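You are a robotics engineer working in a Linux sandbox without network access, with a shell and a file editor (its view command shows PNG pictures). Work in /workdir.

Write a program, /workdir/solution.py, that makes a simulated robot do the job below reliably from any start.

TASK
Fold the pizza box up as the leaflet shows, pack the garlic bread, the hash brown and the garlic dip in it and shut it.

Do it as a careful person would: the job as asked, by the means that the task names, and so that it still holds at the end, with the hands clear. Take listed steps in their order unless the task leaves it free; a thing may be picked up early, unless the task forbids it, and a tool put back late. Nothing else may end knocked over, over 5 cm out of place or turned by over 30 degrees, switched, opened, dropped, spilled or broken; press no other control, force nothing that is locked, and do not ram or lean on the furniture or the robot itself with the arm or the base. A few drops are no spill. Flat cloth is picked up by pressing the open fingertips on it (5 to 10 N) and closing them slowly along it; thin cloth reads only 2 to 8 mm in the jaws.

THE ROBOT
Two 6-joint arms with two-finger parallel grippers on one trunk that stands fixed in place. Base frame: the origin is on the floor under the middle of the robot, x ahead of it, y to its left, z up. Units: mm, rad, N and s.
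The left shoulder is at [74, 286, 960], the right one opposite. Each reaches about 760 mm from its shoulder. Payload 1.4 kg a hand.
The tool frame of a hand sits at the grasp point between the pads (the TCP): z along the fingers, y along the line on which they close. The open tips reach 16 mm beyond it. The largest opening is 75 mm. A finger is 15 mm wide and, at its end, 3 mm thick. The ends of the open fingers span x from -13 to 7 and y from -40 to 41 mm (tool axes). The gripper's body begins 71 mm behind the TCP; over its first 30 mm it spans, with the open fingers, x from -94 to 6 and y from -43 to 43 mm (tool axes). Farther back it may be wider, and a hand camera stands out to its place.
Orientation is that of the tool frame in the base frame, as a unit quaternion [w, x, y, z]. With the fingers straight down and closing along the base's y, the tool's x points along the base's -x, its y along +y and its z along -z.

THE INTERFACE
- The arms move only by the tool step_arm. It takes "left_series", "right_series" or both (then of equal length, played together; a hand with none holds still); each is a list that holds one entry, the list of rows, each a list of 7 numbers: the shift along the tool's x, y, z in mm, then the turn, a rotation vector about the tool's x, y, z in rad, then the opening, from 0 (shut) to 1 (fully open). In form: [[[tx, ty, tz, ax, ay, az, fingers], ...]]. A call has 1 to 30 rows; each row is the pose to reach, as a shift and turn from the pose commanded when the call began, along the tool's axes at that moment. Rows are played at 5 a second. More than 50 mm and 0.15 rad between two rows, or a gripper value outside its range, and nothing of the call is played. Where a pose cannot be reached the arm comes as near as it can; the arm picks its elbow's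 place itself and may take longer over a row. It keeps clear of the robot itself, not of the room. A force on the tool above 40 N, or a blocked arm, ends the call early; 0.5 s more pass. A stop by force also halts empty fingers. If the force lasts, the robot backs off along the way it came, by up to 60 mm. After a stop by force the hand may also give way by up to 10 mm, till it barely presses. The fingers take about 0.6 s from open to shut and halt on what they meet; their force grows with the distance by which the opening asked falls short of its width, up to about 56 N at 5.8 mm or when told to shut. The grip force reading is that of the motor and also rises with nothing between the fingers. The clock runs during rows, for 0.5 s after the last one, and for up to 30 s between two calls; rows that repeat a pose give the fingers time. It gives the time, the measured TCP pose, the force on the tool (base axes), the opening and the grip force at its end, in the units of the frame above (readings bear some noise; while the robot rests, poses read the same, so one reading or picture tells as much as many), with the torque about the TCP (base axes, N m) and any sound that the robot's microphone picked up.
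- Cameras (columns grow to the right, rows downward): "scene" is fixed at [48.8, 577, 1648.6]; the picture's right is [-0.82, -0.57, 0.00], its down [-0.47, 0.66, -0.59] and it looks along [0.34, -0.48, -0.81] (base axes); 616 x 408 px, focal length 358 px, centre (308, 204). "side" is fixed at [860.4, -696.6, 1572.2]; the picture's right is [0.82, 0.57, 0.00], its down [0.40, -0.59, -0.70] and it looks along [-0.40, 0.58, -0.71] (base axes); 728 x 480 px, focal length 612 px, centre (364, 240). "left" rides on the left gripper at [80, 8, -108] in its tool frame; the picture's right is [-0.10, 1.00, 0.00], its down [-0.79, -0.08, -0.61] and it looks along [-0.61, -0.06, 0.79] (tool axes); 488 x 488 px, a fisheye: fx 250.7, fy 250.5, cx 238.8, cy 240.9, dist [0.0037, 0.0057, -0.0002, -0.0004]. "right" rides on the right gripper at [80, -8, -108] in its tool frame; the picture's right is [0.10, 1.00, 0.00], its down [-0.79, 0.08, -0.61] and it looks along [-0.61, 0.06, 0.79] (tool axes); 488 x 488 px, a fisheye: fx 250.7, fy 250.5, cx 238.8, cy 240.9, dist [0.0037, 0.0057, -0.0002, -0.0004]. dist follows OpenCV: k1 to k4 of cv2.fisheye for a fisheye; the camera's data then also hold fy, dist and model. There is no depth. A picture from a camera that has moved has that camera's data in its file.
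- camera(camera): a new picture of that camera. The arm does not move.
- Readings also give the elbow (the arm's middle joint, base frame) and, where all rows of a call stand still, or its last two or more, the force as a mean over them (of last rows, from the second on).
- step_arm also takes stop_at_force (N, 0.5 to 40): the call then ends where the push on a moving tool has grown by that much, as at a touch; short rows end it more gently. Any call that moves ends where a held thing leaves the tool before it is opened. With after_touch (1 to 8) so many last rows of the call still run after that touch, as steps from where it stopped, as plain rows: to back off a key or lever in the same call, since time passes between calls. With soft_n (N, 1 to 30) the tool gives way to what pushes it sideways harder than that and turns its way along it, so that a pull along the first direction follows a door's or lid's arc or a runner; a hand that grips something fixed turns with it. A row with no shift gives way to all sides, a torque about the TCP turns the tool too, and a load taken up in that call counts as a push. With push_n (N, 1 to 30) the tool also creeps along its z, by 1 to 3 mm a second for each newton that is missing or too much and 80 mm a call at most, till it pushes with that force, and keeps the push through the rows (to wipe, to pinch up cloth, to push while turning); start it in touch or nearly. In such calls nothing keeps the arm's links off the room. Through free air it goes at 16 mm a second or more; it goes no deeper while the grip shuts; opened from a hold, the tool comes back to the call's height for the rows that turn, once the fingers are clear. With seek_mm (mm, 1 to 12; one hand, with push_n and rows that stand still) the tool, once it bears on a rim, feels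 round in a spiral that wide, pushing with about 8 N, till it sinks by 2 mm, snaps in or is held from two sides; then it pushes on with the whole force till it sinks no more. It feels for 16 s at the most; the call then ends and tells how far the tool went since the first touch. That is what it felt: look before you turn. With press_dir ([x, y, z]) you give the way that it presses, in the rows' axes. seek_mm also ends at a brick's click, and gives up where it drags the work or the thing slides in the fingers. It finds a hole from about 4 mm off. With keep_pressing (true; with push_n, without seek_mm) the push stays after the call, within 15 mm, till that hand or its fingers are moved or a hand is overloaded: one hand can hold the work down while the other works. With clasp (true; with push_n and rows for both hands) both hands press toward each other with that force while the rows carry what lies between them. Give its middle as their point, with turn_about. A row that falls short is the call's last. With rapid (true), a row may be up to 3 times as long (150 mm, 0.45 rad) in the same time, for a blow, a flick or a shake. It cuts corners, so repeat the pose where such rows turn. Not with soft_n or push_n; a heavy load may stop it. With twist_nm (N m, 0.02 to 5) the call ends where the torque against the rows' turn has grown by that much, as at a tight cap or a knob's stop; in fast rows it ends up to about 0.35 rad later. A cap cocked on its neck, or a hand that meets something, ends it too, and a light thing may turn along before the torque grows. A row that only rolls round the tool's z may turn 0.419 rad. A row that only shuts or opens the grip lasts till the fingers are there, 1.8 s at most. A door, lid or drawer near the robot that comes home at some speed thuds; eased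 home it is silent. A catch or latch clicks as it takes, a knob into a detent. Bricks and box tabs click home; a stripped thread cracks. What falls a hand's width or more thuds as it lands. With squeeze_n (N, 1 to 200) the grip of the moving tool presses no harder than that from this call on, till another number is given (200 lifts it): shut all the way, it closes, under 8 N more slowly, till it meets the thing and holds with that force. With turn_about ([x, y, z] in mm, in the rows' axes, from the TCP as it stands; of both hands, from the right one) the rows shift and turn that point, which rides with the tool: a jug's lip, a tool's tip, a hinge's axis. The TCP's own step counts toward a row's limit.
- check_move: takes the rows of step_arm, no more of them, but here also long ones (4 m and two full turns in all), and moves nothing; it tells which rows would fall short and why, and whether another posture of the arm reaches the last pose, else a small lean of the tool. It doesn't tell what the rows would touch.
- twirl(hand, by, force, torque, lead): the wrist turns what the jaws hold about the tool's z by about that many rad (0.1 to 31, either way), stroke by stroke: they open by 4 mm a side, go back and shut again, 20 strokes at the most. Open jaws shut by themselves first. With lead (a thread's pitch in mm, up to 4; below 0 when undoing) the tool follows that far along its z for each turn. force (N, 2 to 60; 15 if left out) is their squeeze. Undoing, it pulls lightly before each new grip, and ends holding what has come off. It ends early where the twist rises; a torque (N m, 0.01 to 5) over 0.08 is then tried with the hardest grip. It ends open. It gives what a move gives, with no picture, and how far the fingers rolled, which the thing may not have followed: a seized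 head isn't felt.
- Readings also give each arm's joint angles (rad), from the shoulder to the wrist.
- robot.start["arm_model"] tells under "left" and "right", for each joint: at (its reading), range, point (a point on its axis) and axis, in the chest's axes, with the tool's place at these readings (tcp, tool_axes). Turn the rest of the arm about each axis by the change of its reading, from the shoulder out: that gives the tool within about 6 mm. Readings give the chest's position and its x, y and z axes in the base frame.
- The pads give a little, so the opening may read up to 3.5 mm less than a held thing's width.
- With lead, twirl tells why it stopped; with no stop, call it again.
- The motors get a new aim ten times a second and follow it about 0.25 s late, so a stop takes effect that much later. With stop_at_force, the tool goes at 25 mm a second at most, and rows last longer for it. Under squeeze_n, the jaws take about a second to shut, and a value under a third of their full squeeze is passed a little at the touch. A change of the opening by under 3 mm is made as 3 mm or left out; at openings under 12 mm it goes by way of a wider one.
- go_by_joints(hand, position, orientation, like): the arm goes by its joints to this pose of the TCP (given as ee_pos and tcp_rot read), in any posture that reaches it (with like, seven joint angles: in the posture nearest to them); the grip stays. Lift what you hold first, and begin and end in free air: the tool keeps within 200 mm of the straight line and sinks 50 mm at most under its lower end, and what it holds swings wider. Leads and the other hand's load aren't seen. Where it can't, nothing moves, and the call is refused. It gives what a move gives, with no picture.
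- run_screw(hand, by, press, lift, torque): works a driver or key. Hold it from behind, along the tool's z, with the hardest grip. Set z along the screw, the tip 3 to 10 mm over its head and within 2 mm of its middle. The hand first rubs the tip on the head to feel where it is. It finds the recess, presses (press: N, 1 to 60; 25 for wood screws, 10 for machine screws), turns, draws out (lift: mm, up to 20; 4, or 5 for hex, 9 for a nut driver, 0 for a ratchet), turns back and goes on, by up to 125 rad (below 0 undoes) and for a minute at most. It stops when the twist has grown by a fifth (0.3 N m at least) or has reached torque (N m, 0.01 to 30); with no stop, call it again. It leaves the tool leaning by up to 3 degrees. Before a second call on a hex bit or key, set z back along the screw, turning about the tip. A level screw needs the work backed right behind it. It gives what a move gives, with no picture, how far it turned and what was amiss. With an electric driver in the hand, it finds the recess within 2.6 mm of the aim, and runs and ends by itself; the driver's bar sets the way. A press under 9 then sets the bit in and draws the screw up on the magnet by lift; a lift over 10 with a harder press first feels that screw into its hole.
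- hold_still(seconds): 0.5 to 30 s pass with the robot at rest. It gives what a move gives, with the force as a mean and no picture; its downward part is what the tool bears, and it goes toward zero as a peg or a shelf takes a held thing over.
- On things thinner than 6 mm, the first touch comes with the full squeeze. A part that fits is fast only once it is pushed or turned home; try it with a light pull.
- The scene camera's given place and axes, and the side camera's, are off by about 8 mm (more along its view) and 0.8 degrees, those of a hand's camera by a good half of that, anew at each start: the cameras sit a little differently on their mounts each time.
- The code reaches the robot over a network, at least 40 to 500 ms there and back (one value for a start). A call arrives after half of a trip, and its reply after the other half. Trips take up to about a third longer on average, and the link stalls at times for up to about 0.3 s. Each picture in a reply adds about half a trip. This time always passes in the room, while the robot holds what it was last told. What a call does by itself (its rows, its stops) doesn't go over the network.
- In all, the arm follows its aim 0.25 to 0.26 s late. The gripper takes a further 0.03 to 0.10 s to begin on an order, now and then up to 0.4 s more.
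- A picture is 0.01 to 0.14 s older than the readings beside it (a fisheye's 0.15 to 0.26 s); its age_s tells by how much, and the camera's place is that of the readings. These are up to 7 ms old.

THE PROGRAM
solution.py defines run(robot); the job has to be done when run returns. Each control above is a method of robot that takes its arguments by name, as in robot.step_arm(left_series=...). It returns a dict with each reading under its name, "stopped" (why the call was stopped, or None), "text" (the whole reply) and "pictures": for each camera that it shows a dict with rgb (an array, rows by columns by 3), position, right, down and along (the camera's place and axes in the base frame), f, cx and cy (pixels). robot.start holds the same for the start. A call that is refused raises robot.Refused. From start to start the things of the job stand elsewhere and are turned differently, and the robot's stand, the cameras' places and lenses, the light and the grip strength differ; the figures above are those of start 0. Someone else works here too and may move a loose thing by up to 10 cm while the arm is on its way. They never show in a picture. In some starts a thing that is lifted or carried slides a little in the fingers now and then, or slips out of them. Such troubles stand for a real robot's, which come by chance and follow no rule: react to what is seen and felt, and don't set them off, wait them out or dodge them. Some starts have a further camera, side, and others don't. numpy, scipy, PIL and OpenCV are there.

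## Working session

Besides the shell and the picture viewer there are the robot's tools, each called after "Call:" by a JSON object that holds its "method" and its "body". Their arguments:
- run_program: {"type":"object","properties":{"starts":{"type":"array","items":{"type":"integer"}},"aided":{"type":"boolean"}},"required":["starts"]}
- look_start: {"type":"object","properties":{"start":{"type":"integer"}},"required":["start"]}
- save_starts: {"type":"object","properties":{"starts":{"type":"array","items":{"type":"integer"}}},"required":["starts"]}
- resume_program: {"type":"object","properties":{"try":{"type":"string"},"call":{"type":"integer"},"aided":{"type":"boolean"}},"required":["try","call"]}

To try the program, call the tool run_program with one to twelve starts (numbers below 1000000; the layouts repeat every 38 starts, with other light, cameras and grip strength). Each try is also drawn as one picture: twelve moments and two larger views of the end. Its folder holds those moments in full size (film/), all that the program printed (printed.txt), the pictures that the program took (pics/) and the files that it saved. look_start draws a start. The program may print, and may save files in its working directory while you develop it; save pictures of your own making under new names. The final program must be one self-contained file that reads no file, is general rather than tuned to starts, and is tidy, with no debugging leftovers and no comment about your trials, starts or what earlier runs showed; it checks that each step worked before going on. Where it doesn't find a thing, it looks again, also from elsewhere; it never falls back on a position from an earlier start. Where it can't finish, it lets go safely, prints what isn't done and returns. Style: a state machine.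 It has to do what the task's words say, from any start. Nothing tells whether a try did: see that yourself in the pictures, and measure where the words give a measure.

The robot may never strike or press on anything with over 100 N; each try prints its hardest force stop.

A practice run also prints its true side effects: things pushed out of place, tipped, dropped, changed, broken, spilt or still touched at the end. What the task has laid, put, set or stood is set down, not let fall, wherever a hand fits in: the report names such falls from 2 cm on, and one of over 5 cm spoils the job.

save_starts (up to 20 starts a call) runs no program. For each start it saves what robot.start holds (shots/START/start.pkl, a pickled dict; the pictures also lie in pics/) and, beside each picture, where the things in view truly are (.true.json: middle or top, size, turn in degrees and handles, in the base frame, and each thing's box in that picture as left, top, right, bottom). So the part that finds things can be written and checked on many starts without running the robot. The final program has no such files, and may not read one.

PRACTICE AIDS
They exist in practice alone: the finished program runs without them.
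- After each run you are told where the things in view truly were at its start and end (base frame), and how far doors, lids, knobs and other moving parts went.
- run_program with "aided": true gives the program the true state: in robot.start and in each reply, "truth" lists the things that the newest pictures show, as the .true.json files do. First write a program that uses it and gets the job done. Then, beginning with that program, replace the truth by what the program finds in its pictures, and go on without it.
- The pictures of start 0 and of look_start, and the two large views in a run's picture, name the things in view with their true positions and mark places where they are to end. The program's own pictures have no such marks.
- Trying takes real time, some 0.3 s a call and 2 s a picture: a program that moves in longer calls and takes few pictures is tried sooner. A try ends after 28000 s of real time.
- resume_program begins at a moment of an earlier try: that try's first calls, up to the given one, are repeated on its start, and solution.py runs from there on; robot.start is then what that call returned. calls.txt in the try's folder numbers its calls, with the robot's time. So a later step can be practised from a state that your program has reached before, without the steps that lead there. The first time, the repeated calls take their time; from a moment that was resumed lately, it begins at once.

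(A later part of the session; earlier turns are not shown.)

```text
truly, parts that move: pizza box left front ear turns from 90 (shut) to 0 (open) degrees: -0 at the start, -0 to 149.4 on the way, 89.6 at the end; pizza box left side turns from 90 (shut) to 0 (open) degrees: 0 at the start, -0.1 to 133.3 on the way, 89.9 at the end; pizza box front wall turns from 90 (shut) to 0 (open) degrees: -0 at the start, -1.8 to 90.5 on the way, 89.4 at the end; pizza box wall top turns from 90 (shut) to 0 (open) degrees: 0 at the start, 0 to 98.7 on the way, 94.1 at the end; pizza box inner wall turns from 90 (shut) to 0 (open) degrees: 0 at the start, -1.1 to 110.9 on the way, 85 at the end; pizza box left back ear turns from 90 (shut) to 0 (open) degrees: 0 at the start, -0.2 to 148.5 on the way, 89.4 at the end; pizza box right front ear turns from 90 (shut) to 0 (open) degrees: -0 at the start, -35.6 to 147.7 on the way, 89.6 at the end; pizza box back wall turns from 90 (shut) to 0 (open) degrees: -0 at the start, -0.4 to 90.5 on the way, 87.5 at the end
pack the hash brown: the right hand does not hold the hash brown (opening 0 mm)
pack the garlic dip: the right hand does not hold the garlic dip (opening 0 mm)
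shut the lid: injected
The box is folded, packed and shut.

start 3113: the program ran to its end; ended at 1321 s after 472 calls; force stops 1, the hardest at 61 N; side effects: garlic bread was let fall 4 cm into its place; hash brown was let fall 4 cm into its place; picture: runs/083_start3113/film.png
truly, at the start (base frame, mm): pizza box middle [406.0, 235.0, 741.0], turned -11.0 degrees; garlic bread middle [444.0, -227.0, 760.0], turned -170.0 degrees; pizza box inside top [406.0, 236.0, 743.0], turned -11.0 degrees; hash brown middle [444.0, -136.0, 759.0], turned -180.0 degrees; garlic dip middle [415.0, -56.0, 764.0], turned -162.0 degrees; pizza box front wall middle [380.0, 106.0, 741.0], turned to -0.0 degrees (shut 90.0, open 0.0); pizza box wall top middle [375.0, 80.0, 741.0], turned to 0.0 degrees (shut 90.0, open 0.0); pizza box left front ear middle [257.0, 129.0, 741.0], turned to -0.0 degrees (shut 90.0, open 0.0); pizza box inner wall middle [370.0, 53.0, 741.0], turned to 0.0 degrees (shut 90.0, open 0.0); pizza box left side middle [282.0, 259.0, 741.0], turned to 0.0 degrees (shut 90.0, open 0.0); pizza box right front ear middle [503.0, 81.0, 741.0], turned to -0.0 degrees (shut 90.0, open 0.0); pizza box right side middle [529.0, 211.0, 741.0], turned to 0.0 degrees (shut 90.0, open 0.0); pizza box back wall middle [431.0, 363.0, 741.0], turned to -0.0 degrees (shut 90.0, open 0.0); pizza box left back ear middle [307.0, 387.0, 741.0], turned to 0.0 degrees (shut 90.0, open 0.0); pizza box right back ear middle [554.0, 338.0, 741.0], turned to 0.0 degrees (shut 90.0, open 0.0); order board middle [435.0, -142.0, 745.0], turned -174.0 degrees
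truly, at the end (base frame, mm): pizza box middle [424.0, 160.0, 741.0], turned 3.0 degrees; garlic bread middle [466.0, 160.0, 753.0], turned -88.0 degrees; pizza box inside top [424.0, 162.0, 743.0], turned 3.0 degrees; hash brown middle [396.0, 99.0, 752.0], turned -91.0 degrees; garlic dip middle [380.0, 172.0, 757.0], turned -69.0 degrees; pizza box left back ear middle [344.0, 259.0, 766.0], turned to 89.4 degrees (shut 90.0, open 0.0); pizza box back wall middle [419.0, 268.0, 766.0], turned to 87.1 degrees (shut 90.0, open 0.0); order board middle [435.0, -142.0, 745.0], turned -174.0 degrees; pizza box right back ear middle [493.0, 267.0, 766.0], turned to 89.4 degrees (shut 90.0, open 0.0); pizza box left lid wing middle [327.0, 158.0, 776.0], turned to 89.6 degrees (shut 90.0, open 0.0); pizza box left side middle [323.0, 155.0, 766.0], turned to 89.5 degrees (shut 90.0, open 0.0); pizza box lid middle [424.0, 167.0, 795.0], turned to 89.7 degrees (shut 90.0, open 0.0)
truly, parts that move: pizza box front wall turns from 90 (shut) to 0 (open) degrees: -0 at the start, -1.7 to 90.6 on the way, 89.4 at the end; pizza box wall top turns from 90 (shut) to 0 (open) degrees: 0 at the start, 0 to 98 on the way, 91.9 at the end; pizza box left front ear turns from 90 (shut) to 0 (open) degrees: -0 at the start, -0 to 149.5 on the way, 89.6 at the end; pizza box inner wall turns from 90 (shut) to 0 (open) degrees: 0 at the start, 0 to 111 on the way, 87.3 at the end; pizza box left side turns from 90 (shut) to 0 (open) degrees: 0 at the start, -0.1 to 133.3 on the way, 89.5 at the end; pizza box right front ear turns from 90 (shut) to 0 (open) degrees: -0 at the start, -38 to 143.7 on the way, 89.6 at the end; pizza box right side turns from 90 (shut) to 0 (open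) degrees: 0 at the start, -0.2 to 150.3 on the way, 89.6 at the end; pizza box back wall turns from 90 (shut) to 0 (open) degrees: -0 at the start, -0.3 to 90.6 on the way, 87.1 at the end
pack the garlic bread: the right hand does not hold the garlic bread (opening 0 mm)
pack the hash brown: the right hand does not hold the hash brown (opening 0 mm)
pack the hash brown: the hash brown has moved
pack the hash brown: the hash brown is not where it was
shut the lid: injected
shut the lid: the lid has not stayed shut
shut the lid: the left arm stopped: stopped in row 11 (left hand): the force on the tool passed its limit at 61 N (the readings are from after the stop); the commanded pose is now the measured one
shut the lid: the lid has not stayed shut
The box is folded, packed and shut.

start 3114: the program ran to its end; ended at 1150 s after 394 calls; force stops 0; side effects: order hash was dropped, not set down; order dip was dropped, not set down; hash brown was let fall 6 cm into its place; garlic dip was let fall 6 cm into its place; picture: runs/083_start3114/film.png
truly, at the start (base frame, mm): pizza box middle [475.0, 244.0, 741.0], turned 7.0 degrees; garlic bread middle [599.0, -79.0, 760.0], turned -37.0 degrees; pizza box inside top [475.0, 246.0, 743.0], turned 7.0 degrees; hash brown middle [533.0, -141.0, 759.0], turned -47.0 degrees; garlic dip middle [494.0, -217.0, 764.0], turned -29.0 degrees; pizza box left side middle [350.0, 229.0, 741.0], turned to 0.0 degrees (shut 90.0, open 0.0); pizza box left front ear middle [366.0, 97.0, 741.0], turned to -0.0 degrees (shut 90.0, open 0.0); pizza box front wall middle [491.0, 114.0, 741.0], turned to -0.0 degrees (shut 90.0, open 0.0); pizza box wall top middle [494.0, 87.0, 741.0], turned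 to 0.0 degrees (shut 90.0, open 0.0); pizza box inner wall middle [497.0, 60.0, 741.0], turned to 0.0 degrees (shut 90.0, open 0.0); pizza box left back ear middle [335.0, 358.0, 741.0], turned to 0.0 degrees (shut 90.0, open 0.0); pizza box back wall middle [459.0, 374.0, 741.0], turned to -0.0 degrees (shut 90.0, open 0.0); pizza box right side middle [600.0, 259.0, 741.0], turned to 0.0 degrees (shut 90.0, open 0.0); pizza box right front ear middle [615.0, 127.0, 741.0], turned to 0.0 degrees (shut 90.0, open 0.0); pizza box right back ear middle [584.0, 388.0, 741.0], turned to 0.0 degrees (shut 90.0, open 0.0); pizza box left lid wing middle [329.0, 488.0, 741.0], turned to 0.0 degrees (shut 90.0, open 0.0)
truly, at the end (base frame, mm): pizza box middle [365.0, 122.0, 741.0], turned -14.0 degrees; garlic bread middle [408.0, 115.0, 753.0], turned 61.0 degrees; pizza box inside top [366.0, 123.0, 743.0], turned -14.0 degrees; hash brown middle [338.0, 181.0, 752.0], turned 74.0 degrees; garlic dip middle [316.0, 94.0, 757.0], turned 61.0 degrees; pizza box left back ear middle [319.0, 240.0, 765.0], turned to 89.5 degrees (shut 90.0, open 0.0); pizza box back wall middle [392.0, 226.0, 766.0], turned to 87.5 degrees (shut 90.0, open 0.0); pizza box left lid wing middle [273.0, 150.0, 767.0], turned to 91.7 degrees (shut 90.0, open 0.0); pizza box left side middle [267.0, 147.0, 766.0], turned to 90.7 degrees (shut 90.0, open 0.0); pizza box right back ear middle [463.0, 204.0, 765.0], turned to 89.4 degrees (shut 90.0, open 0.0); pizza box lid middle [367.0, 129.0, 786.0], turned to 94.4 degrees (shut 90.0, open 0.0)
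truly, parts that move: pizza box left side turns from 90 (shut) to 0 (open) degrees: 0 at the start, -0.1 to 132.5 on the way, 90.7 at the end; pizza box left front ear turns from 90 (shut) to 0 (open) degrees: -0 at the start, -0 to 149.1 on the way, 89.6 at the end; pizza box front wall turns from 90 (shut) to 0 (open) degrees: -0 at the start, -2.5 to 90.5 on the way, 89.4 at the end; pizza box wall top turns from 90 (shut) to 0 (open) degrees: 0 at the start, 0 to 94.8 on the way, 92.6 at the end; pizza box inner wall turns from 90 (shut) to 0 (open) degrees: 0 at the start, 0 to 110.8 on the way, 86.5 at the end; pizza box left back ear turns from 90 (shut) to 0 (open) degrees: 0 at the start, -0.6 to 148.1 on the way, 89.5 at the end; pizza box back wall turns from 90 (shut) to 0 (open) degrees: -0 at the start, -0.6 to 90.5 on the way, 87.5 at the end; pizza box right side turns from 90 (shut) to 0 (open) degrees: 0 at the start, -0.2 to 150 on the way, 90.3 at the end
pack the hash brown: the right hand does not hold the hash brown (opening 0 mm)
pack the garlic dip: the right hand does not hold the garlic dip (opening 0 mm)
shut the lid: injected
The box is folded, packed and shut.

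start 3115: the program ran to its end; ended at 1032 s after 384 calls; force stops 0; side effects: garlic dip was let fall 5 cm into its place; picture: runs/083_start3115/film.png
truly, at the start (base frame, mm): pizza box middle [453.0, 68.0, 741.0], turned 20.0 degrees; garlic bread middle [641.0, -404.0, 760.0], turned -138.0 degrees; pizza box inside top [453.0, 70.0, 743.0], turned 20.0 degrees; hash brown middle [594.0, -327.0, 759.0], turned -148.0 degrees; garlic dip middle [527.0, -274.0, 764.0], turned -130.0 degrees; pizza box left side middle [335.0, 25.0, 741.0], turned to 0.0 degrees (shut 90.0, open 0.0); pizza box left back ear middle [291.0, 148.0, 741.0], turned to 0.0 degrees (shut 90.0, open 0.0); pizza box left front ear middle [380.0, -99.0, 741.0], turned to -0.0 degrees (shut 90.0, open 0.0); order board middle [589.0, -337.0, 745.0], turned -142.0 degrees; pizza box inner wall middle [516.0, -106.0, 741.0], turned to 0.0 degrees (shut 90.0, open 0.0); pizza box back wall middle [409.0, 191.0, 741.0], turned to 0.0 degrees (shut 90.0, open 0.0); pizza box front wall middle [498.0, -55.0, 741.0], turned to -0.0 degrees (shut 90.0, open 0.0); pizza box wall top middle [507.0, -81.0, 741.0], turned to 0.0 degrees (shut 90.0, open 0.0); pizza box left lid wing middle [256.0, 273.0, 741.0], turned to 0.0 degrees (shut 90.0, open 0.0); pizza box lid middle [367.0, 309.0, 741.0], turned to 0.0 degrees (shut 90.0, open 0.0); pizza box right side middle [572.0, 110.0, 741.0], turned to 0.0 degrees (shut 90.0, open 0.0)
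truly, at the end (base frame, mm): pizza box middle [385.0, 138.0, 741.0], turned -4.0 degrees; garlic bread middle [428.0, 130.0, 753.0], turned -96.0 degrees; pizza box inside top [385.0, 139.0, 743.0], turned -4.0 degrees; hash brown middle [348.0, 192.0, 752.0], turned -91.0 degrees; garlic dip middle [340.0, 105.0, 757.0], turned -22.0 degrees; pizza box left back ear middle [319.0, 247.0, 766.0], turned to 89.4 degrees (shut 90.0, open 0.0); pizza box back wall middle [393.0, 245.0, 766.0], turned to 87.8 degrees (shut 90.0, open 0.0); pizza box right back ear middle [467.0, 235.0, 766.0], turned to 89.4 degrees (shut 90.0, open 0.0); pizza box left lid wing middle [289.0, 149.0, 767.0], turned to 91.2 degrees (shut 90.0, open 0.0); pizza box left side middle [284.0, 145.0, 766.0], turned to 89.8 degrees (shut 90.0, open 0.0); pizza box lid middle [386.0, 145.0, 786.0], turned to 94.1 degrees (shut 90.0, open 0.0); order board middle [589.0, -337.0, 745.0], turned -142.0 degrees
truly, parts that move: pizza box left side turns from 90 (shut) to 0 (open) degrees: 0 at the start, -0.1 to 133.6 on the way, 89.8 at the end; pizza box left back ear turns from 90 (shut) to 0 (open) degrees: 0 at the start, -0.3 to 147.7 on the way, 89.4 at the end; pizza box left front ear turns from 90 (shut) to 0 (open) degrees: -0 at the start, -0 to 149 on the way, 89.6 at the end; pizza box inner wall turns from 90 (shut) to 0 (open) degrees: 0 at the start, 0 to 110.2 on the way, 85.8 at the end; pizza box back wall turns from 90 (shut) to 0 (open) degrees: 0 at the start, -0.8 to 89.7 on the way, 87.8 at the end; pizza box front wall turns from 90 (shut) to 0 (open) degrees: -0 at the start, -1.5 to 90.5 on the way, 89.4 at the end; pizza box wall top turns from 90 (shut) to 0 (open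) degrees: 0 at the start, 0 to 97 on the way, 93.4 at the end; pizza box left lid wing turns from 90 (shut) to 0 (open) degrees: 0 at the start, -0.2 to 153 on the way, 91.2 at the end
pack the hash brown: the right hand does not hold the hash brown (opening 0 mm)
pack the garlic dip: the right hand does not hold the garlic dip (opening 0 mm)
shut the lid: injected
The box is folded, packed and shut.

start 3117: the program ran to its end; ended at 1150 s after 389 calls; force stops 0; side effects: none; picture: runs/083_start3117/film.png
truly, at the start (base frame, mm): pizza box middle [341.0, 84.0, 741.0], turned -18.0 degrees; garlic bread middle [424.0, -403.0, 760.0], turned -130.0 degrees; pizza box inside top [342.0, 86.0, 743.0], turned -18.0 degrees; hash brown middle [366.0, -334.0, 759.0], turned -140.0 degrees; garlic dip middle [293.0, -290.0, 764.0], turned -122.0 degrees; pizza box front wall middle [302.0, -40.0, 741.0], turned to -0.0 degrees (shut 90.0, open 0.0); pizza box wall top middle [294.0, -66.0, 741.0], turned to -0.0 degrees (shut 90.0, open 0.0); pizza box left front ear middle [182.0, -4.0, 741.0], turned to 0.0 degrees (shut 90.0, open 0.0); pizza box inner wall middle [286.0, -92.0, 741.0], turned to 0.0 degrees (shut 90.0, open 0.0); pizza box left side middle [222.0, 122.0, 741.0], turned to 0.0 degrees (shut 90.0, open 0.0); pizza box right front ear middle [421.0, -80.0, 741.0], turned to -0.0 degrees (shut 90.0, open 0.0); order board middle [363.0, -344.0, 745.0], turned -134.0 degrees; pizza box right side middle [461.0, 47.0, 741.0], turned to 0.0 degrees (shut 90.0, open 0.0); pizza box back wall middle [381.0, 209.0, 741.0], turned to -0.0 degrees (shut 90.0, open 0.0); pizza box left back ear middle [261.0, 246.0, 741.0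], turned to 0.0 degrees (shut 90.0, open 0.0); pizza box right back ear middle [500.0, 171.0, 741.0], turned to 0.0 degrees (shut 90.0, open 0.0)
truly, at the end (base frame, mm): pizza box middle [382.0, 149.0, 741.0], turned -7.0 degrees; garlic bread middle [425.0, 143.0, 753.0], turned -97.0 degrees; pizza box inside top [382.0, 150.0, 743.0], turned -7.0 degrees; hash brown middle [346.0, 196.0, 752.0], turned -94.0 degrees; garlic dip middle [337.0, 110.0, 757.0], turned -79.0 degrees; order board middle [363.0, -344.0, 745.0], turned -134.0 degrees; pizza box left back ear middle [320.0, 260.0, 766.0], turned to 89.4 degrees (shut 90.0, open 0.0); pizza box back wall middle [395.0, 255.0, 766.0], turned to 87.5 degrees (shut 90.0, open 0.0); pizza box left lid wing middle [286.0, 165.0, 767.0], turned to 91.0 degrees (shut 90.0, open 0.0); pizza box left side middle [281.0, 161.0, 766.0], turned to 89.9 degrees (shut 90.0, open 0.0); pizza box right back ear middle [468.0, 242.0, 766.0], turned to 89.4 degrees (shut 90.0, open 0.0); pizza box lid middle [383.0, 156.0, 786.0], turned to 94.4 degrees (shut 90.0, open 0.0)
truly, parts that move: pizza box front wall turns from 90 (shut) to 0 (open) degrees: -0 at the start, -6.2 to 90.5 on the way, 89.4 at the end; pizza box wall top turns from 90 (shut) to 0 (open) degrees: -0 at the start, -0 to 97.7 on the way, 93.4 at the end; pizza box left front ear turns from 90 (shut) to 0 (open) degrees: 0 at the start, 0 to 149.8 on the way, 89.6 at the end; pizza box inner wall turns from 90 (shut) to 0 (open) degrees: 0 at the start, 0 to 110.4 on the way, 85.7 at the end; pizza box left side turns from 90 (shut) to 0 (open) degrees: 0 at the start, -0.1 to 133.1 on the way, 89.9 at the end; pizza box right front ear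 turns from 90 (shut) to 0 (open) degrees: -0 at the start, -27.9 to 149.1 on the way, 89.6 at the end; pizza box right side turns from 90 (shut) to 0 (open) degrees: 0 at the start, -0.2 to 147.3 on the way, 89.7 at the end; pizza box back wall turns from 90 (shut) to 0 (open) degrees: -0 at the start, -0.5 to 90.5 on the way, 87.5 at the end
pack the hash brown: the hash brown has moved
pack the hash brown: the right hand does not hold the hash brown (opening 0 mm)
shut the lid: injected
The box is folded, packed and shut.

start 3119: the program ran to its end; ended at 1087 s after 385 calls; force stops 0; side effects: none; picture: runs/083_start3119/film.png
truly, at the start (base frame, mm): pizza box middle [490.0, 150.0, 741.0], turned 30.0 degrees; garlic bread middle [703.0, -275.0, 760.0], turned -115.0 degrees; pizza box inside top [489.0, 152.0, 743.0], turned 30.0 degrees; hash brown middle [629.0, -223.0, 759.0], turned -125.0 degrees; garlic dip middle [546.0, -201.0, 764.0], turned -107.0 degrees; pizza box left back ear middle [316.0, 202.0, 741.0], turned to 0.0 degrees (shut 90.0, open 0.0); pizza box left side middle [381.0, 88.0, 741.0], turned to 0.0 degrees (shut 90.0, open 0.0); pizza box back wall middle [425.0, 264.0, 741.0], turned to -0.0 degrees (shut 90.0, open 0.0); pizza box left lid wing middle [261.0, 319.0, 741.0], turned to 0.0 degrees (shut 90.0, open 0.0); pizza box left front ear middle [446.0, -27.0, 741.0], turned to -0.0 degrees (shut 90.0, open 0.0); pizza box lid middle [363.0, 373.0, 741.0], turned to 0.0 degrees (shut 90.0, open 0.0); pizza box front wall middle [554.0, 37.0, 741.0], turned to -0.0 degrees (shut 90.0, open 0.0); pizza box wall top middle [568.0, 13.0, 741.0], turned to 0.0 degrees (shut 90.0, open 0.0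); pizza box inner wall middle [581.0, -11.0, 741.0], turned to 0.0 degrees (shut 90.0, open 0.0); pizza box right back ear middle [535.0, 326.0, 741.0], turned to 0.0 degrees (shut 90.0, open 0.0); pizza box right side middle [599.0, 212.0, 741.0], turned to 0.0 degrees (shut 90.0, open 0.0)
truly, at the end (base frame, mm): pizza box middle [355.0, 110.0, 741.0], turned -13.0 degrees; garlic bread middle [398.0, 106.0, 753.0], turned -91.0 degrees; pizza box inside top [355.0, 111.0, 743.0], turned -13.0 degrees; hash brown middle [328.0, 165.0, 752.0], turned -102.0 degrees; garlic dip middle [307.0, 83.0, 757.0], turned -11.0 degrees; pizza box left back ear middle [305.0, 227.0, 765.0], turned to 89.4 degrees (shut 90.0, open 0.0); pizza box back wall middle [379.0, 215.0, 766.0], turned to 87.5 degrees (shut 90.0, open 0.0); pizza box left lid wing middle [262.0, 135.0, 767.0], turned to 92.0 degrees (shut 90.0, open 0.0); pizza box left side middle [256.0, 132.0, 766.0], turned to 90.1 degrees (shut 90.0, open 0.0); pizza box right back ear middle [451.0, 194.0, 766.0], turned to 89.4 degrees (shut 90.0, open 0.0); pizza box lid middle [357.0, 117.0, 786.0], turned to 94.4 degrees (shut 90.0, open 0.0)
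truly, parts that move: pizza box left back ear turns from 90 (shut) to 0 (open) degrees: 0 at the start, -0.2 to 146.7 on the way, 89.4 at the end; pizza box left side turns from 90 (shut) to 0 (open) degrees: 0 at the start, -0.1 to 132.4 on the way, 90.1 at the end; pizza box back wall turns from 90 (shut) to 0 (open) degrees: -0 at the start, -0.6 to 89.9 on the way, 87.5 at the end; pizza box left lid wing turns from 90 (shut) to 0 (open) degrees: 0 at the start, 0 to 154.5 on the way, 92 at the end; pizza box left front ear turns from 90 (shut) to 0 (open) degrees: -0 at the start, -0 to 149.1 on the way, 89.6 at the end; pizza box lid turns from 90 (shut) to 0 (open) degrees: 0 at the start, -2.5 to 94.4 on the way, 94.4 at the end; pizza box front wall turns from 90 (shut) to 0 (open) degrees: -0 at the start, -2.2 to 90.5 on the way, 89.4 at the end; pizza box wall top turns from 90 (shut) to 0 (open) degrees: 0 at the start, 0 to 100 on the way, 93.5 at the end
pack the hash brown: the right hand does not hold the hash brown (opening 0 mm)
shut the lid: injected
The box is folded, packed and shut.

start 3120: the program ran to its end; ended at 1015 s after 387 calls; force stops 0; side effects: none; picture: runs/083_start3120/film.png
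truly, at the start (base frame, mm): pizza box middle [470.0, 69.0, 741.0], turned -12.0 degrees; garlic bread middle [458.0, -395.0, 760.0], turned -166.0 degrees; pizza box inside top [470.0, 70.0, 743.0], turned -12.0 degrees; hash brown middle [452.0, -304.0, 759.0], turned -176.0 degrees; garlic dip middle [417.0, -226.0, 764.0], turned -158.0 degrees; pizza box left front ear middle [319.0, -35.0, 741.0], turned to 0.0 degrees (shut 90.0, open 0.0); pizza box left side middle [347.0, 95.0, 741.0], turned to 0.0 degrees (shut 90.0, open 0.0); pizza box front wall middle [443.0, -59.0, 741.0], turned to -0.0 degrees (shut 90.0, open 0.0); pizza box wall top middle [437.0, -86.0, 741.0], turned to -0.0 degrees (shut 90.0, open 0.0); pizza box inner wall middle [431.0, -112.0, 741.0], turned to 0.0 degrees (shut 90.0, open 0.0); order board middle [443.0, -311.0, 745.0], turned -170.0 degrees; pizza box left back ear middle [374.0, 222.0, 741.0], turned to 0.0 degrees (shut 90.0, open 0.0); pizza box back wall middle [497.0, 197.0, 741.0], turned to -0.0 degrees (shut 90.0, open 0.0); pizza box right front ear middle [565.0, -87.0, 741.0], turned to -0.0 degrees (shut 90.0, open 0.0); pizza box right side middle [593.0, 42.0, 741.0], turned to 0.0 degrees (shut 90.0, open 0.0); pizza box left lid wing middle [410.0, 347.0, 741.0], turned to 0.0 degrees (shut 90.0, open 0.0)
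truly, at the end (base frame, mm): pizza box middle [359.0, 123.0, 741.0], turned -17.0 degrees; garlic bread middle [402.0, 117.0, 753.0], turned -105.0 degrees; pizza box inside top [359.0, 124.0, 743.0], turned -17.0 degrees; hash brown middle [330.0, 177.0, 752.0], turned -106.0 degrees; garlic dip middle [309.0, 93.0, 757.0], turned -64.0 degrees; order board middle [443.0, -311.0, 745.0], turned -170.0 degrees; pizza box left back ear middle [317.0, 243.0, 765.0], turned to 89.4 degrees (shut 90.0, open 0.0); pizza box back wall middle [389.0, 226.0, 766.0], turned to 87.5 degrees (shut 90.0, open 0.0); pizza box left lid wing middle [267.0, 154.0, 767.0], turned to 90.9 degrees (shut 90.0, open 0.0); pizza box left side middle [262.0, 151.0, 766.0], turned to 90.2 degrees (shut 90.0, open 0.0); pizza box right back ear middle [460.0, 201.0, 766.0], turned to 89.4 degrees (shut 90.0, open 0.0); pizza box lid middle [361.0, 129.0, 786.0], turned to 94.4 degrees (shut 90.0, open 0.0)
truly, parts that move: pizza box left front ear turns from 90 (shut) to 0 (open) degrees: 0 at the start, 0 to 149.9 on the way, 89.6 at the end; pizza box left side turns from 90 (shut) to 0 (open) degrees: 0 at the start, -0.1 to 133.2 on the way, 90.2 at the end; pizza box front wall turns from 90 (shut) to 0 (open) degrees: -0 at the start, -2.2 to 90.5 on the way, 89.4 at the end; pizza box wall top turns from 90 (shut) to 0 (open) degrees: -0 at the start, -0 to 99.3 on the way, 93.8 at the end; pizza box inner wall turns from 90 (shut) to 0 (open) degrees: 0 at the start, 0 to 110.9 on the way, 85.4 at the end; pizza box left back ear turns from 90 (shut) to 0 (open) degrees: 0 at the start, -0.5 to 148.2 on the way, 89.4 at the end; pizza box back wall turns from 90 (shut) to 0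 (open) degrees: -0 at the start, -0.6 to 90.5 on the way, 87.5 at the end; pizza box right front ear turns from 90 (shut) to 0 (open) degrees: -0 at the start, -37.5 to 146.6 on the way, 89.6 at the end
pack the garlic bread: the right hand does not hold the garlic bread (opening 0 mm)
shut the lid: injected
The box is folded, packed and shut.
```

```bash
cd /workdir; cp -r src old/src_083; sed -n '/== take the box up/,$p' runs/083_start3103/log.txt | sed -E 's/(fe|be|s)[+-]=[0-9]+ //g; s/(front|top|inner)=[0-9]+ //g' | cut -c1-150 | head -24; sed -n '/^class FoldWing/,/^class FoldFlap/p' src/l_lid.py
```

```text
== take the box up #1 @221 t=541
   plan TakeBox  m10 
   look @224 left ok 0.66 117 [-2.1 -3.5 -0.2] 
   width side wall 2.1 [ 1.3  1.  -0.6] off [ 1.2 -2.1 -1.8] back=30 box 379 181 -9 0
   -> back=30 box 379 181 -9 0
== fold the first wing #1 @225 t=552
   plan FoldWing 157 10 at [ 380.  215. -213.   25.] m10 
   plan Carry 370 0  m10 
   plan FoldWing 157 10  m10 
   look @230 right NO 0.21 31 [-5.4 -9.6 -0.9] 
   look @231 scene NO 0.34 84 [-5.4 -9.6 -0.9] 
   FAIL the box is not seen where it was | back=28 box 388 224 -212 8
   look @235 right NO 0.26 48 [-5.4 -9.6 -0.9] 
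   look @236 scene NO 0.31 77 [-5.4 -9.6 -0.9] 
   -> back=28 lid=-3 box 388 224 -212 8
== fold the first wing #2 @236 t=575
   plan FoldWing 157 10  m10 
   look @239 right NO 0.18 28 [-5.4 -9.6 -0.9] 
   look @240 scene NO 0.33 82 [-5.4 -9.6 -0.9] 
   FAIL the box is not seen where it was | back=28 lid=-3 box 388 224 -212 8
   look @244 right NO 0.28 53 [-5.4 -9.6 -0.9] 
   look @245 scene NO 0.32 78 [-5.4 -9.6 -0.9] 
   -> back=28 lid=-3 box 388 224 -212 8
== fold the first wing #3 @245 t=597
class FoldWing(Bend):
    """The left hand holds the box with its lid toward the right hand, which turns a wing up from the lid's end."""

    hand, touching = 'right', ('back', 'lid', 'flap', 'wing-', 'wing+')
    opening, leaving, hover, setting = 50, 24, 75, 10
    options = choices(top={157: 0, 153: 4}, slant={10: 0, 20: 2})

    def __init__(self, hands, end):
        super().__init__(hands)
        self.panel, self.sign = 'wing' + end, SIGNS[end]
        self.spot = self.sign * 60, 280, 60

    @property
    def station(self):
        """Tilted so that the lid has the slope which the right hand can meet."""
        tilt = np.clip(55 - self.angle('back') - self.angle('lid'), 8, 25)
        return at(400, 215, -213, tilt) if self.sign < 0 else at(415, 215, -197, tilt)

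    def done(self):
        return self.angle(self.panel) > 84

    def run(self):
        if self.hands.grip is None:
            raise Failed('the box is not held')
        super().run()

    def course(self, place, top, slant):
        grip = pinch((self.sign * (WING_U + 27), 331), (-self.sign * sind(slant), -cosd(slant)), -self.sign)
        return grip, [self.scene(place, {self.panel: angle}) for angle in (self.angle(self.panel), top, 0.6 * top)]

    def outcome(self, keys):
        return {self.panel: 0.586 * keys[1].folds[self.panel], 'lid': self.angle('lid') + 1}


class FoldFlap(Bend):
```

```bash
cd /workdir && ls src && cat dev/mk | head -40 && python3 dev/calls.py 083_3103 218 234 back,lid 2>&1 | cut -c1-220 | tail -30
```

```text
a_geometry.py
b_box.py
c_vision.py
d_arm.py
e_belief.py
f_robot.py
g_space.py
h_survey.py
i_hands.py
j_steps.py
k_tray.py
l_lid.py
m_job.py
#!/bin/bash
# dev/mk final | dev/mk [-s "stop state"] [-v] [run call]
cd /workdir
if [ "$1" = final ]; then cat src/*.py > solution.py; exit; fi
cat src/*.py dev/rig.py > solution.py
while true; do case "$1" in
 -s) echo "STOP_AT='$2'" >> solution.py; shift 2;;
 -v) echo "VERBOSE=True" >> solution.py; shift;;
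 -x) cat "$2" >> solution.py; shift 2;;
 *) break;; esac; done
if [ -n "$1" ]; then python3 - "$1" "$2" >> solution.py <<'P'
import sys,pickle,base64,zlib,glob
D=pickle.load(open(glob.glob(f'/workdir/runs/{sys.argv[1]}*/log.pkl')[0],'rb')); n=int(sys.argv[2])
print('RESUME=',(n,base64.b64encode(zlib.compress(D['snaps'][n]))))
P
fi
218 t538 hold_still  back=30 lid=-2 box 378 181 741 -9.0 0 
219 t540 step_arm  left 5 [363.  80. 866.] w74.7 [ 0.1 -0.8 -1.1] back=30 lid=-2 box 378 181 741 -9.0 0 
220 t541 hold_still  back=30 lid=-2 box 378 181 741 -9.0 0 
221 t0 camera left back=30 lid=-2 box 378 181 741 -9.0 0 
222 t548 step_arm  left 25 [280. 215. 838.] w35.7 [ 1.4 -0.7  1.3] back=30 lid=-2 box 378 181 741 -9.0 0 
223 t549 hold_still  back=30 lid=-2 box 378 181 741 -9.0 0 
224 t0 camera left back=30 lid=-2 box 378 181 741 -9.0 0 
225 t552 step_arm  left 5 [281. 215. 774.] w2.1 [ 1.3  1.  -0.6] back=30 lid=-2 box 379 181 742 -9.0 0 
226 t559 step_arm  left 30 [482. 186. 814.] w2.1 [-2.5  0.9  0.1] back=24 lid=-2 box 384 222 767 172.0 3 
227 t561 step_arm  left 7 [466. 155. 821.] w2.1 [ 0.3  0.4 -0.3] back=28 lid=-2 box 388 224 773 148.0 8 
228 t564 step_arm  right 9 [ 349.  -95. 1080.] w49.8 [-2.9 -0.5 -1.1] back=28 lid=-2 box 388 224 773 148.0 8 
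229 t565 hold_still  back=28 lid=-2 box 388 224 773 148.0 8 
230 t0 camera right back=28 lid=-2 box 388 224 773 148.0 8 
231 t0 camera scene back=28 lid=-2 box 388 224 773 148.0 8 
232 t570 step_arm  right 10 [ 339. -130. 1128.] w74.7 [-1.1  1.3 -1.3] back=28 lid=-2 box 388 224 773 148.0 8 
233 t574 step_arm  right 13 [ 306.  -12. 1068.] w74.7 [0.5 1.5 0.9] back=28 lid=-3 box 388 224 773 148.0 8 
234 t575 hold_still  back=28 lid=-3 box 388 224 773 148.0 8 
```

```bash
cd /workdir && cat src/i_*.py
```

```text
# --------------------------------------------------------------------------
# Looking at the box, and finding ways for the hands
# --------------------------------------------------------------------------

AMPLE, LEAST = 10.0, 2.0        # margins: mm of room, or hundredths of a rad from a joint's limit
PARKED = {'left': pose([250, 480, 1000], tool_axes(-Z, -X)), 'right': pose([250, -400, 1000], tool_axes(-Z, -X))}
VIEWS = (140, 0, 15, 0), (120, 65, 15, 15), (120, -65, 15, -15), (100, 0, 40, 0)        # height, roll, tilt, lean

# A moment of a planned move.  The hand may be at the panels `touching`, and it presses the point `bears` on the table.
Moment = namedtuple('Moment', 'hand tool width box folds touching bears held')


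class Hands(Body):
    """The robot with its eyes open."""

    def __init__(self, robot):
        super().__init__(robot)
        self.room = Room()
        self.grip = None        # the left tool in the box's frame, while it holds the box up
        self.mounts = {hand: inverse(read_pose(robot.start, hand)) @ Picture(robot.start['pictures'][hand]).eye
                       for hand in HANDS}
        self.mounted = set()        # the hands whose camera has been measured against the fingers
        self.fixed = [camera for camera in ('scene', 'side') if camera in robot.start['pictures']]

    def fit_mount(self, picture):
        result = fit_mount(picture, self.mounts[picture.camera])
        if result is not None and picture.camera not in self.mounted:
            self.belief.reset(picture.camera, *result)
            self.mounted.add(picture.camera)

    def arm(self, hand):
        return arm_hulls(self.chains[hand], self.tool(hand), self.width(hand))

    def surroundings(self, hand):
        return np.vstack([self.room.cloud, filled(self.arm(OTHER[hand]))])

    def picture(self, camera):
        """A new picture, with the robot's own parts masked.  Pictures lag, so the arms rest first."""
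        if not self.at_rest:
            self.wait(0.6)
        data = self.robot.camera(camera=camera)['pictures'][camera]
        picture = Picture(data, camera, self.angles(camera) if camera in HANDS else None)
        into = inverse(self.belief.camera(picture))
        hulls = [apply(into, hull) for hand in HANDS if hand != camera for hull in self.arm(hand)]
        picture.hide([hull for hull in hulls if (hull[:, 2] > 0).all()])
        if camera in HANDS:
            into = inverse(remounted(self.mounts[camera], self.belief.part(camera)))
            picture.hide([apply(into, hull) for hull in hand_hulls(self.width(camera))[:6]])
        return picture

    def view(self, picture):
        return picture, self.belief.camera(picture)

    def recognise(self, picture, guesses=()):
        """Fits the box to a picture, from the believed folds and from each guess.  Tells whether it was seen."""
        belief = self.belief
        belief.loosen('box', at(3, 3, 1))
        starts = [{**belief.folds, **guess} for guess in ({}, *guesses)]
        fit = max((belief.fit(picture, folds) for folds in starts), key=lambda fit: fit.score)
        if fit.share < 0.55 and self.grip is None:
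            place = find_box(self.view(picture), belief.folds, belief.place(), (130, 130, 36))[0]
            fits = [belief.supposing(place).fit(picture, folds) for folds in starts]
            fit = max(fit, *fits, key=lambda fit: fit.score)
        if fit.share < 0.42 or fit.count < 35:
            return False
        belief.accept(fit)
        return True

    def look(self, camera, guesses=()):
        return self.recognise(self.picture(camera), guesses)

    def viewpoint(self, hand, point, height, roll, tilt, lean):
        """A pose above the point or, if the arm has no room there, nearer to it; or None."""
        out, cloud = unit((point - self.chains[hand].points[0]) * [1, 1, 0]), self.surroundings(hand)
        axes = tool_axes(turn(np.cross(out, Z), tilt) @ turn(out, lean) @ -Z, turn(Z, roll) @ -out)
        for back, up in itertools.product((0, -50, 50, 100, 150, 200), (0, 60)):
            tool = at_tip(point + (height + up) * Z - back * out, axes)
            moment = Moment(hand, tool, OPEN, self.belief.box(), self.belief.folds, (), None, True)
            if self.margin([moment], AMPLE - 1, cloud) >= AMPLE:
                return tool
        return None

    def tour(self, hand, point, views=VIEWS):
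        """Takes the hand from viewpoint to viewpoint, and gives a picture from each."""
        for view in views:
            tool = self.viewpoint(hand, point, *view)
            if tool is not None:
                self.travel(hand, tool)
                yield self.picture(hand)

    def inspect(self, hand, spot=(0, 0, 0), guesses=()):
        """Looks for the box from above this spot of it until it is seen, and then from afar."""
        for _ in range(2):
            point = apply(self.belief.box(), spot)
            if any(self.recognise(picture, guesses) for picture in self.tour(hand, point)):
                return
            if self.grip is not None:        # the jaws tell where it is
                self.look('scene', guesses)
                return
            self.park(*HANDS)
            view = self.view(self.picture('scene'))
            self.belief.expect_box(find_box(view, self.belief.folds, self.belief.place(), (200, 250, 60))[0], 15)
        raise Failed('the box is not to be seen')

    def margins(self, moments, cloud):
        for moment in moments:
            yield 100 * self.belief.slack(moment.hand, moment.tool)
            if moment.bears is not None:
                yield moment.bears[0] - self.room.edge - 6
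            for barred in self.barred[moment.hand]:
                yield AMPLE * (max(np.array(gap(moment.tool, barred)) / [45, 0.35]) - 0.8)
        for hand, tool, width, box, folds, touching, _, held in moments:
            yield clearance(self.chains[hand], tool, width, np.vstack([cloud, box_cloud(box, folds, touching)]))
            if gap(box, self.belief.box())[0] > 15:
                yield self.room.box_margin(box, folds, held)

    def margin(self, moments, floor, cloud=None):
        """The least margin that hands, joints and box have at these moments; below `floor`, only roughly."""
        least = AMPLE
        for value in self.margins(moments, self.room.cloud if cloud is None else cloud):
            least = min(least, value)
            if least <= floor:
                break
        return least

    def travel(self, hand, goal, opening=OPEN):
        """Swings the empty hand to a pose, over or round whatever is in the way."""
        chain, start, width = self.chains[hand], self.tool(hand), self.width(hand)
        cloud = np.vstack([self.surroundings(hand), box_cloud(self.belief.box(), self.belief.folds)])
        at_ends = min(clearance(chain, start, width, cloud), clearance(chain, goal, opening, cloud))

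        def free(a, b, wide, needed):
            leg = chain.sweep(a, b)
            return all(clearance(chain, leg(share), wide, cloud) > needed for share in shares(12)[::-1])

        def exits(tool, top, wide, needed):
            outward, rise = unit((tool[:3, 3] - chain.points[0]) * [1, 1, 0]), max(0, top - tool[2, 3])
            vias = [pose(out * outward + rise * Z) @ backed(tool, back)
                    for out, back in ((0, 0), (0, 50), (50, 0), (-50, 0), (100, 0), (-50, 50), (-100, 0))]
            vias += [chain.forward(chain.solve([tool])[0] - rise / 300 * np.array([0, *joints, 0, 0]))
                     for joints in ((1, 0, 0), (1.5, -1, 0), (0.5, 0, 1))]        # by leaning the arm back
            return [via for via in vias if self.belief.slack(hand, via) > 0.05 and free(tool, via, wide, needed)]

        def ways():
            for needed in (min(at_ends - 2, 14), min(at_ends - 2, 5)):
                if free(start, goal, max(width, opening), needed):
                    yield []
                for top in np.arange(min(start[2, 3], goal[2, 3]) + 30, 1230, 35):
                    ends = exits(start, top, width, needed), exits(goal, top, opening, needed)
                    for out, into in itertools.product(*ends):
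                        if free(out, into, max(width, opening), needed):
                            yield [Stop(out, swing=True), Stop(into, opening, swing=True)]

        way = next(ways(), None)
        if way is None:
            raise Failed(f'the {hand} hand has no free way')
        self.trace(hand, way + [Stop(goal, opening, swing=True), Stop(goal)], gripping=False, squeeze_n=200)

    def park(self, *hands):
        for hand in hands:
            if gap(self.tool(hand), PARKED[hand])[0] > 40 and not (hand == 'left' and self.grip is not None):
                self.travel(hand, PARKED[hand])

    def let_go(self, hand):
        """Eases a hand that is down at the work, opens it, and draws it back along its fingers."""
        tool = raised(self.tool(hand), 1)
        if gap(tool, PARKED[hand])[0] < 40:
            return
        ways = [raised(backed(tool, back), up) for back, up in ((60, 0), (40, 30), (15, 50), (0, 0))]
        away = next((way for way in ways if self.belief.slack(hand, way) > 0.02), tool)
        self.trace(hand, [Stop(tool, rows=2), Stop(tool), Stop(tool, min(OPEN, self.width(hand) + 30), rows=3),
                          Stop(away, pace=25), Stop(away)], gripping=False, squeeze_n=200)
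```

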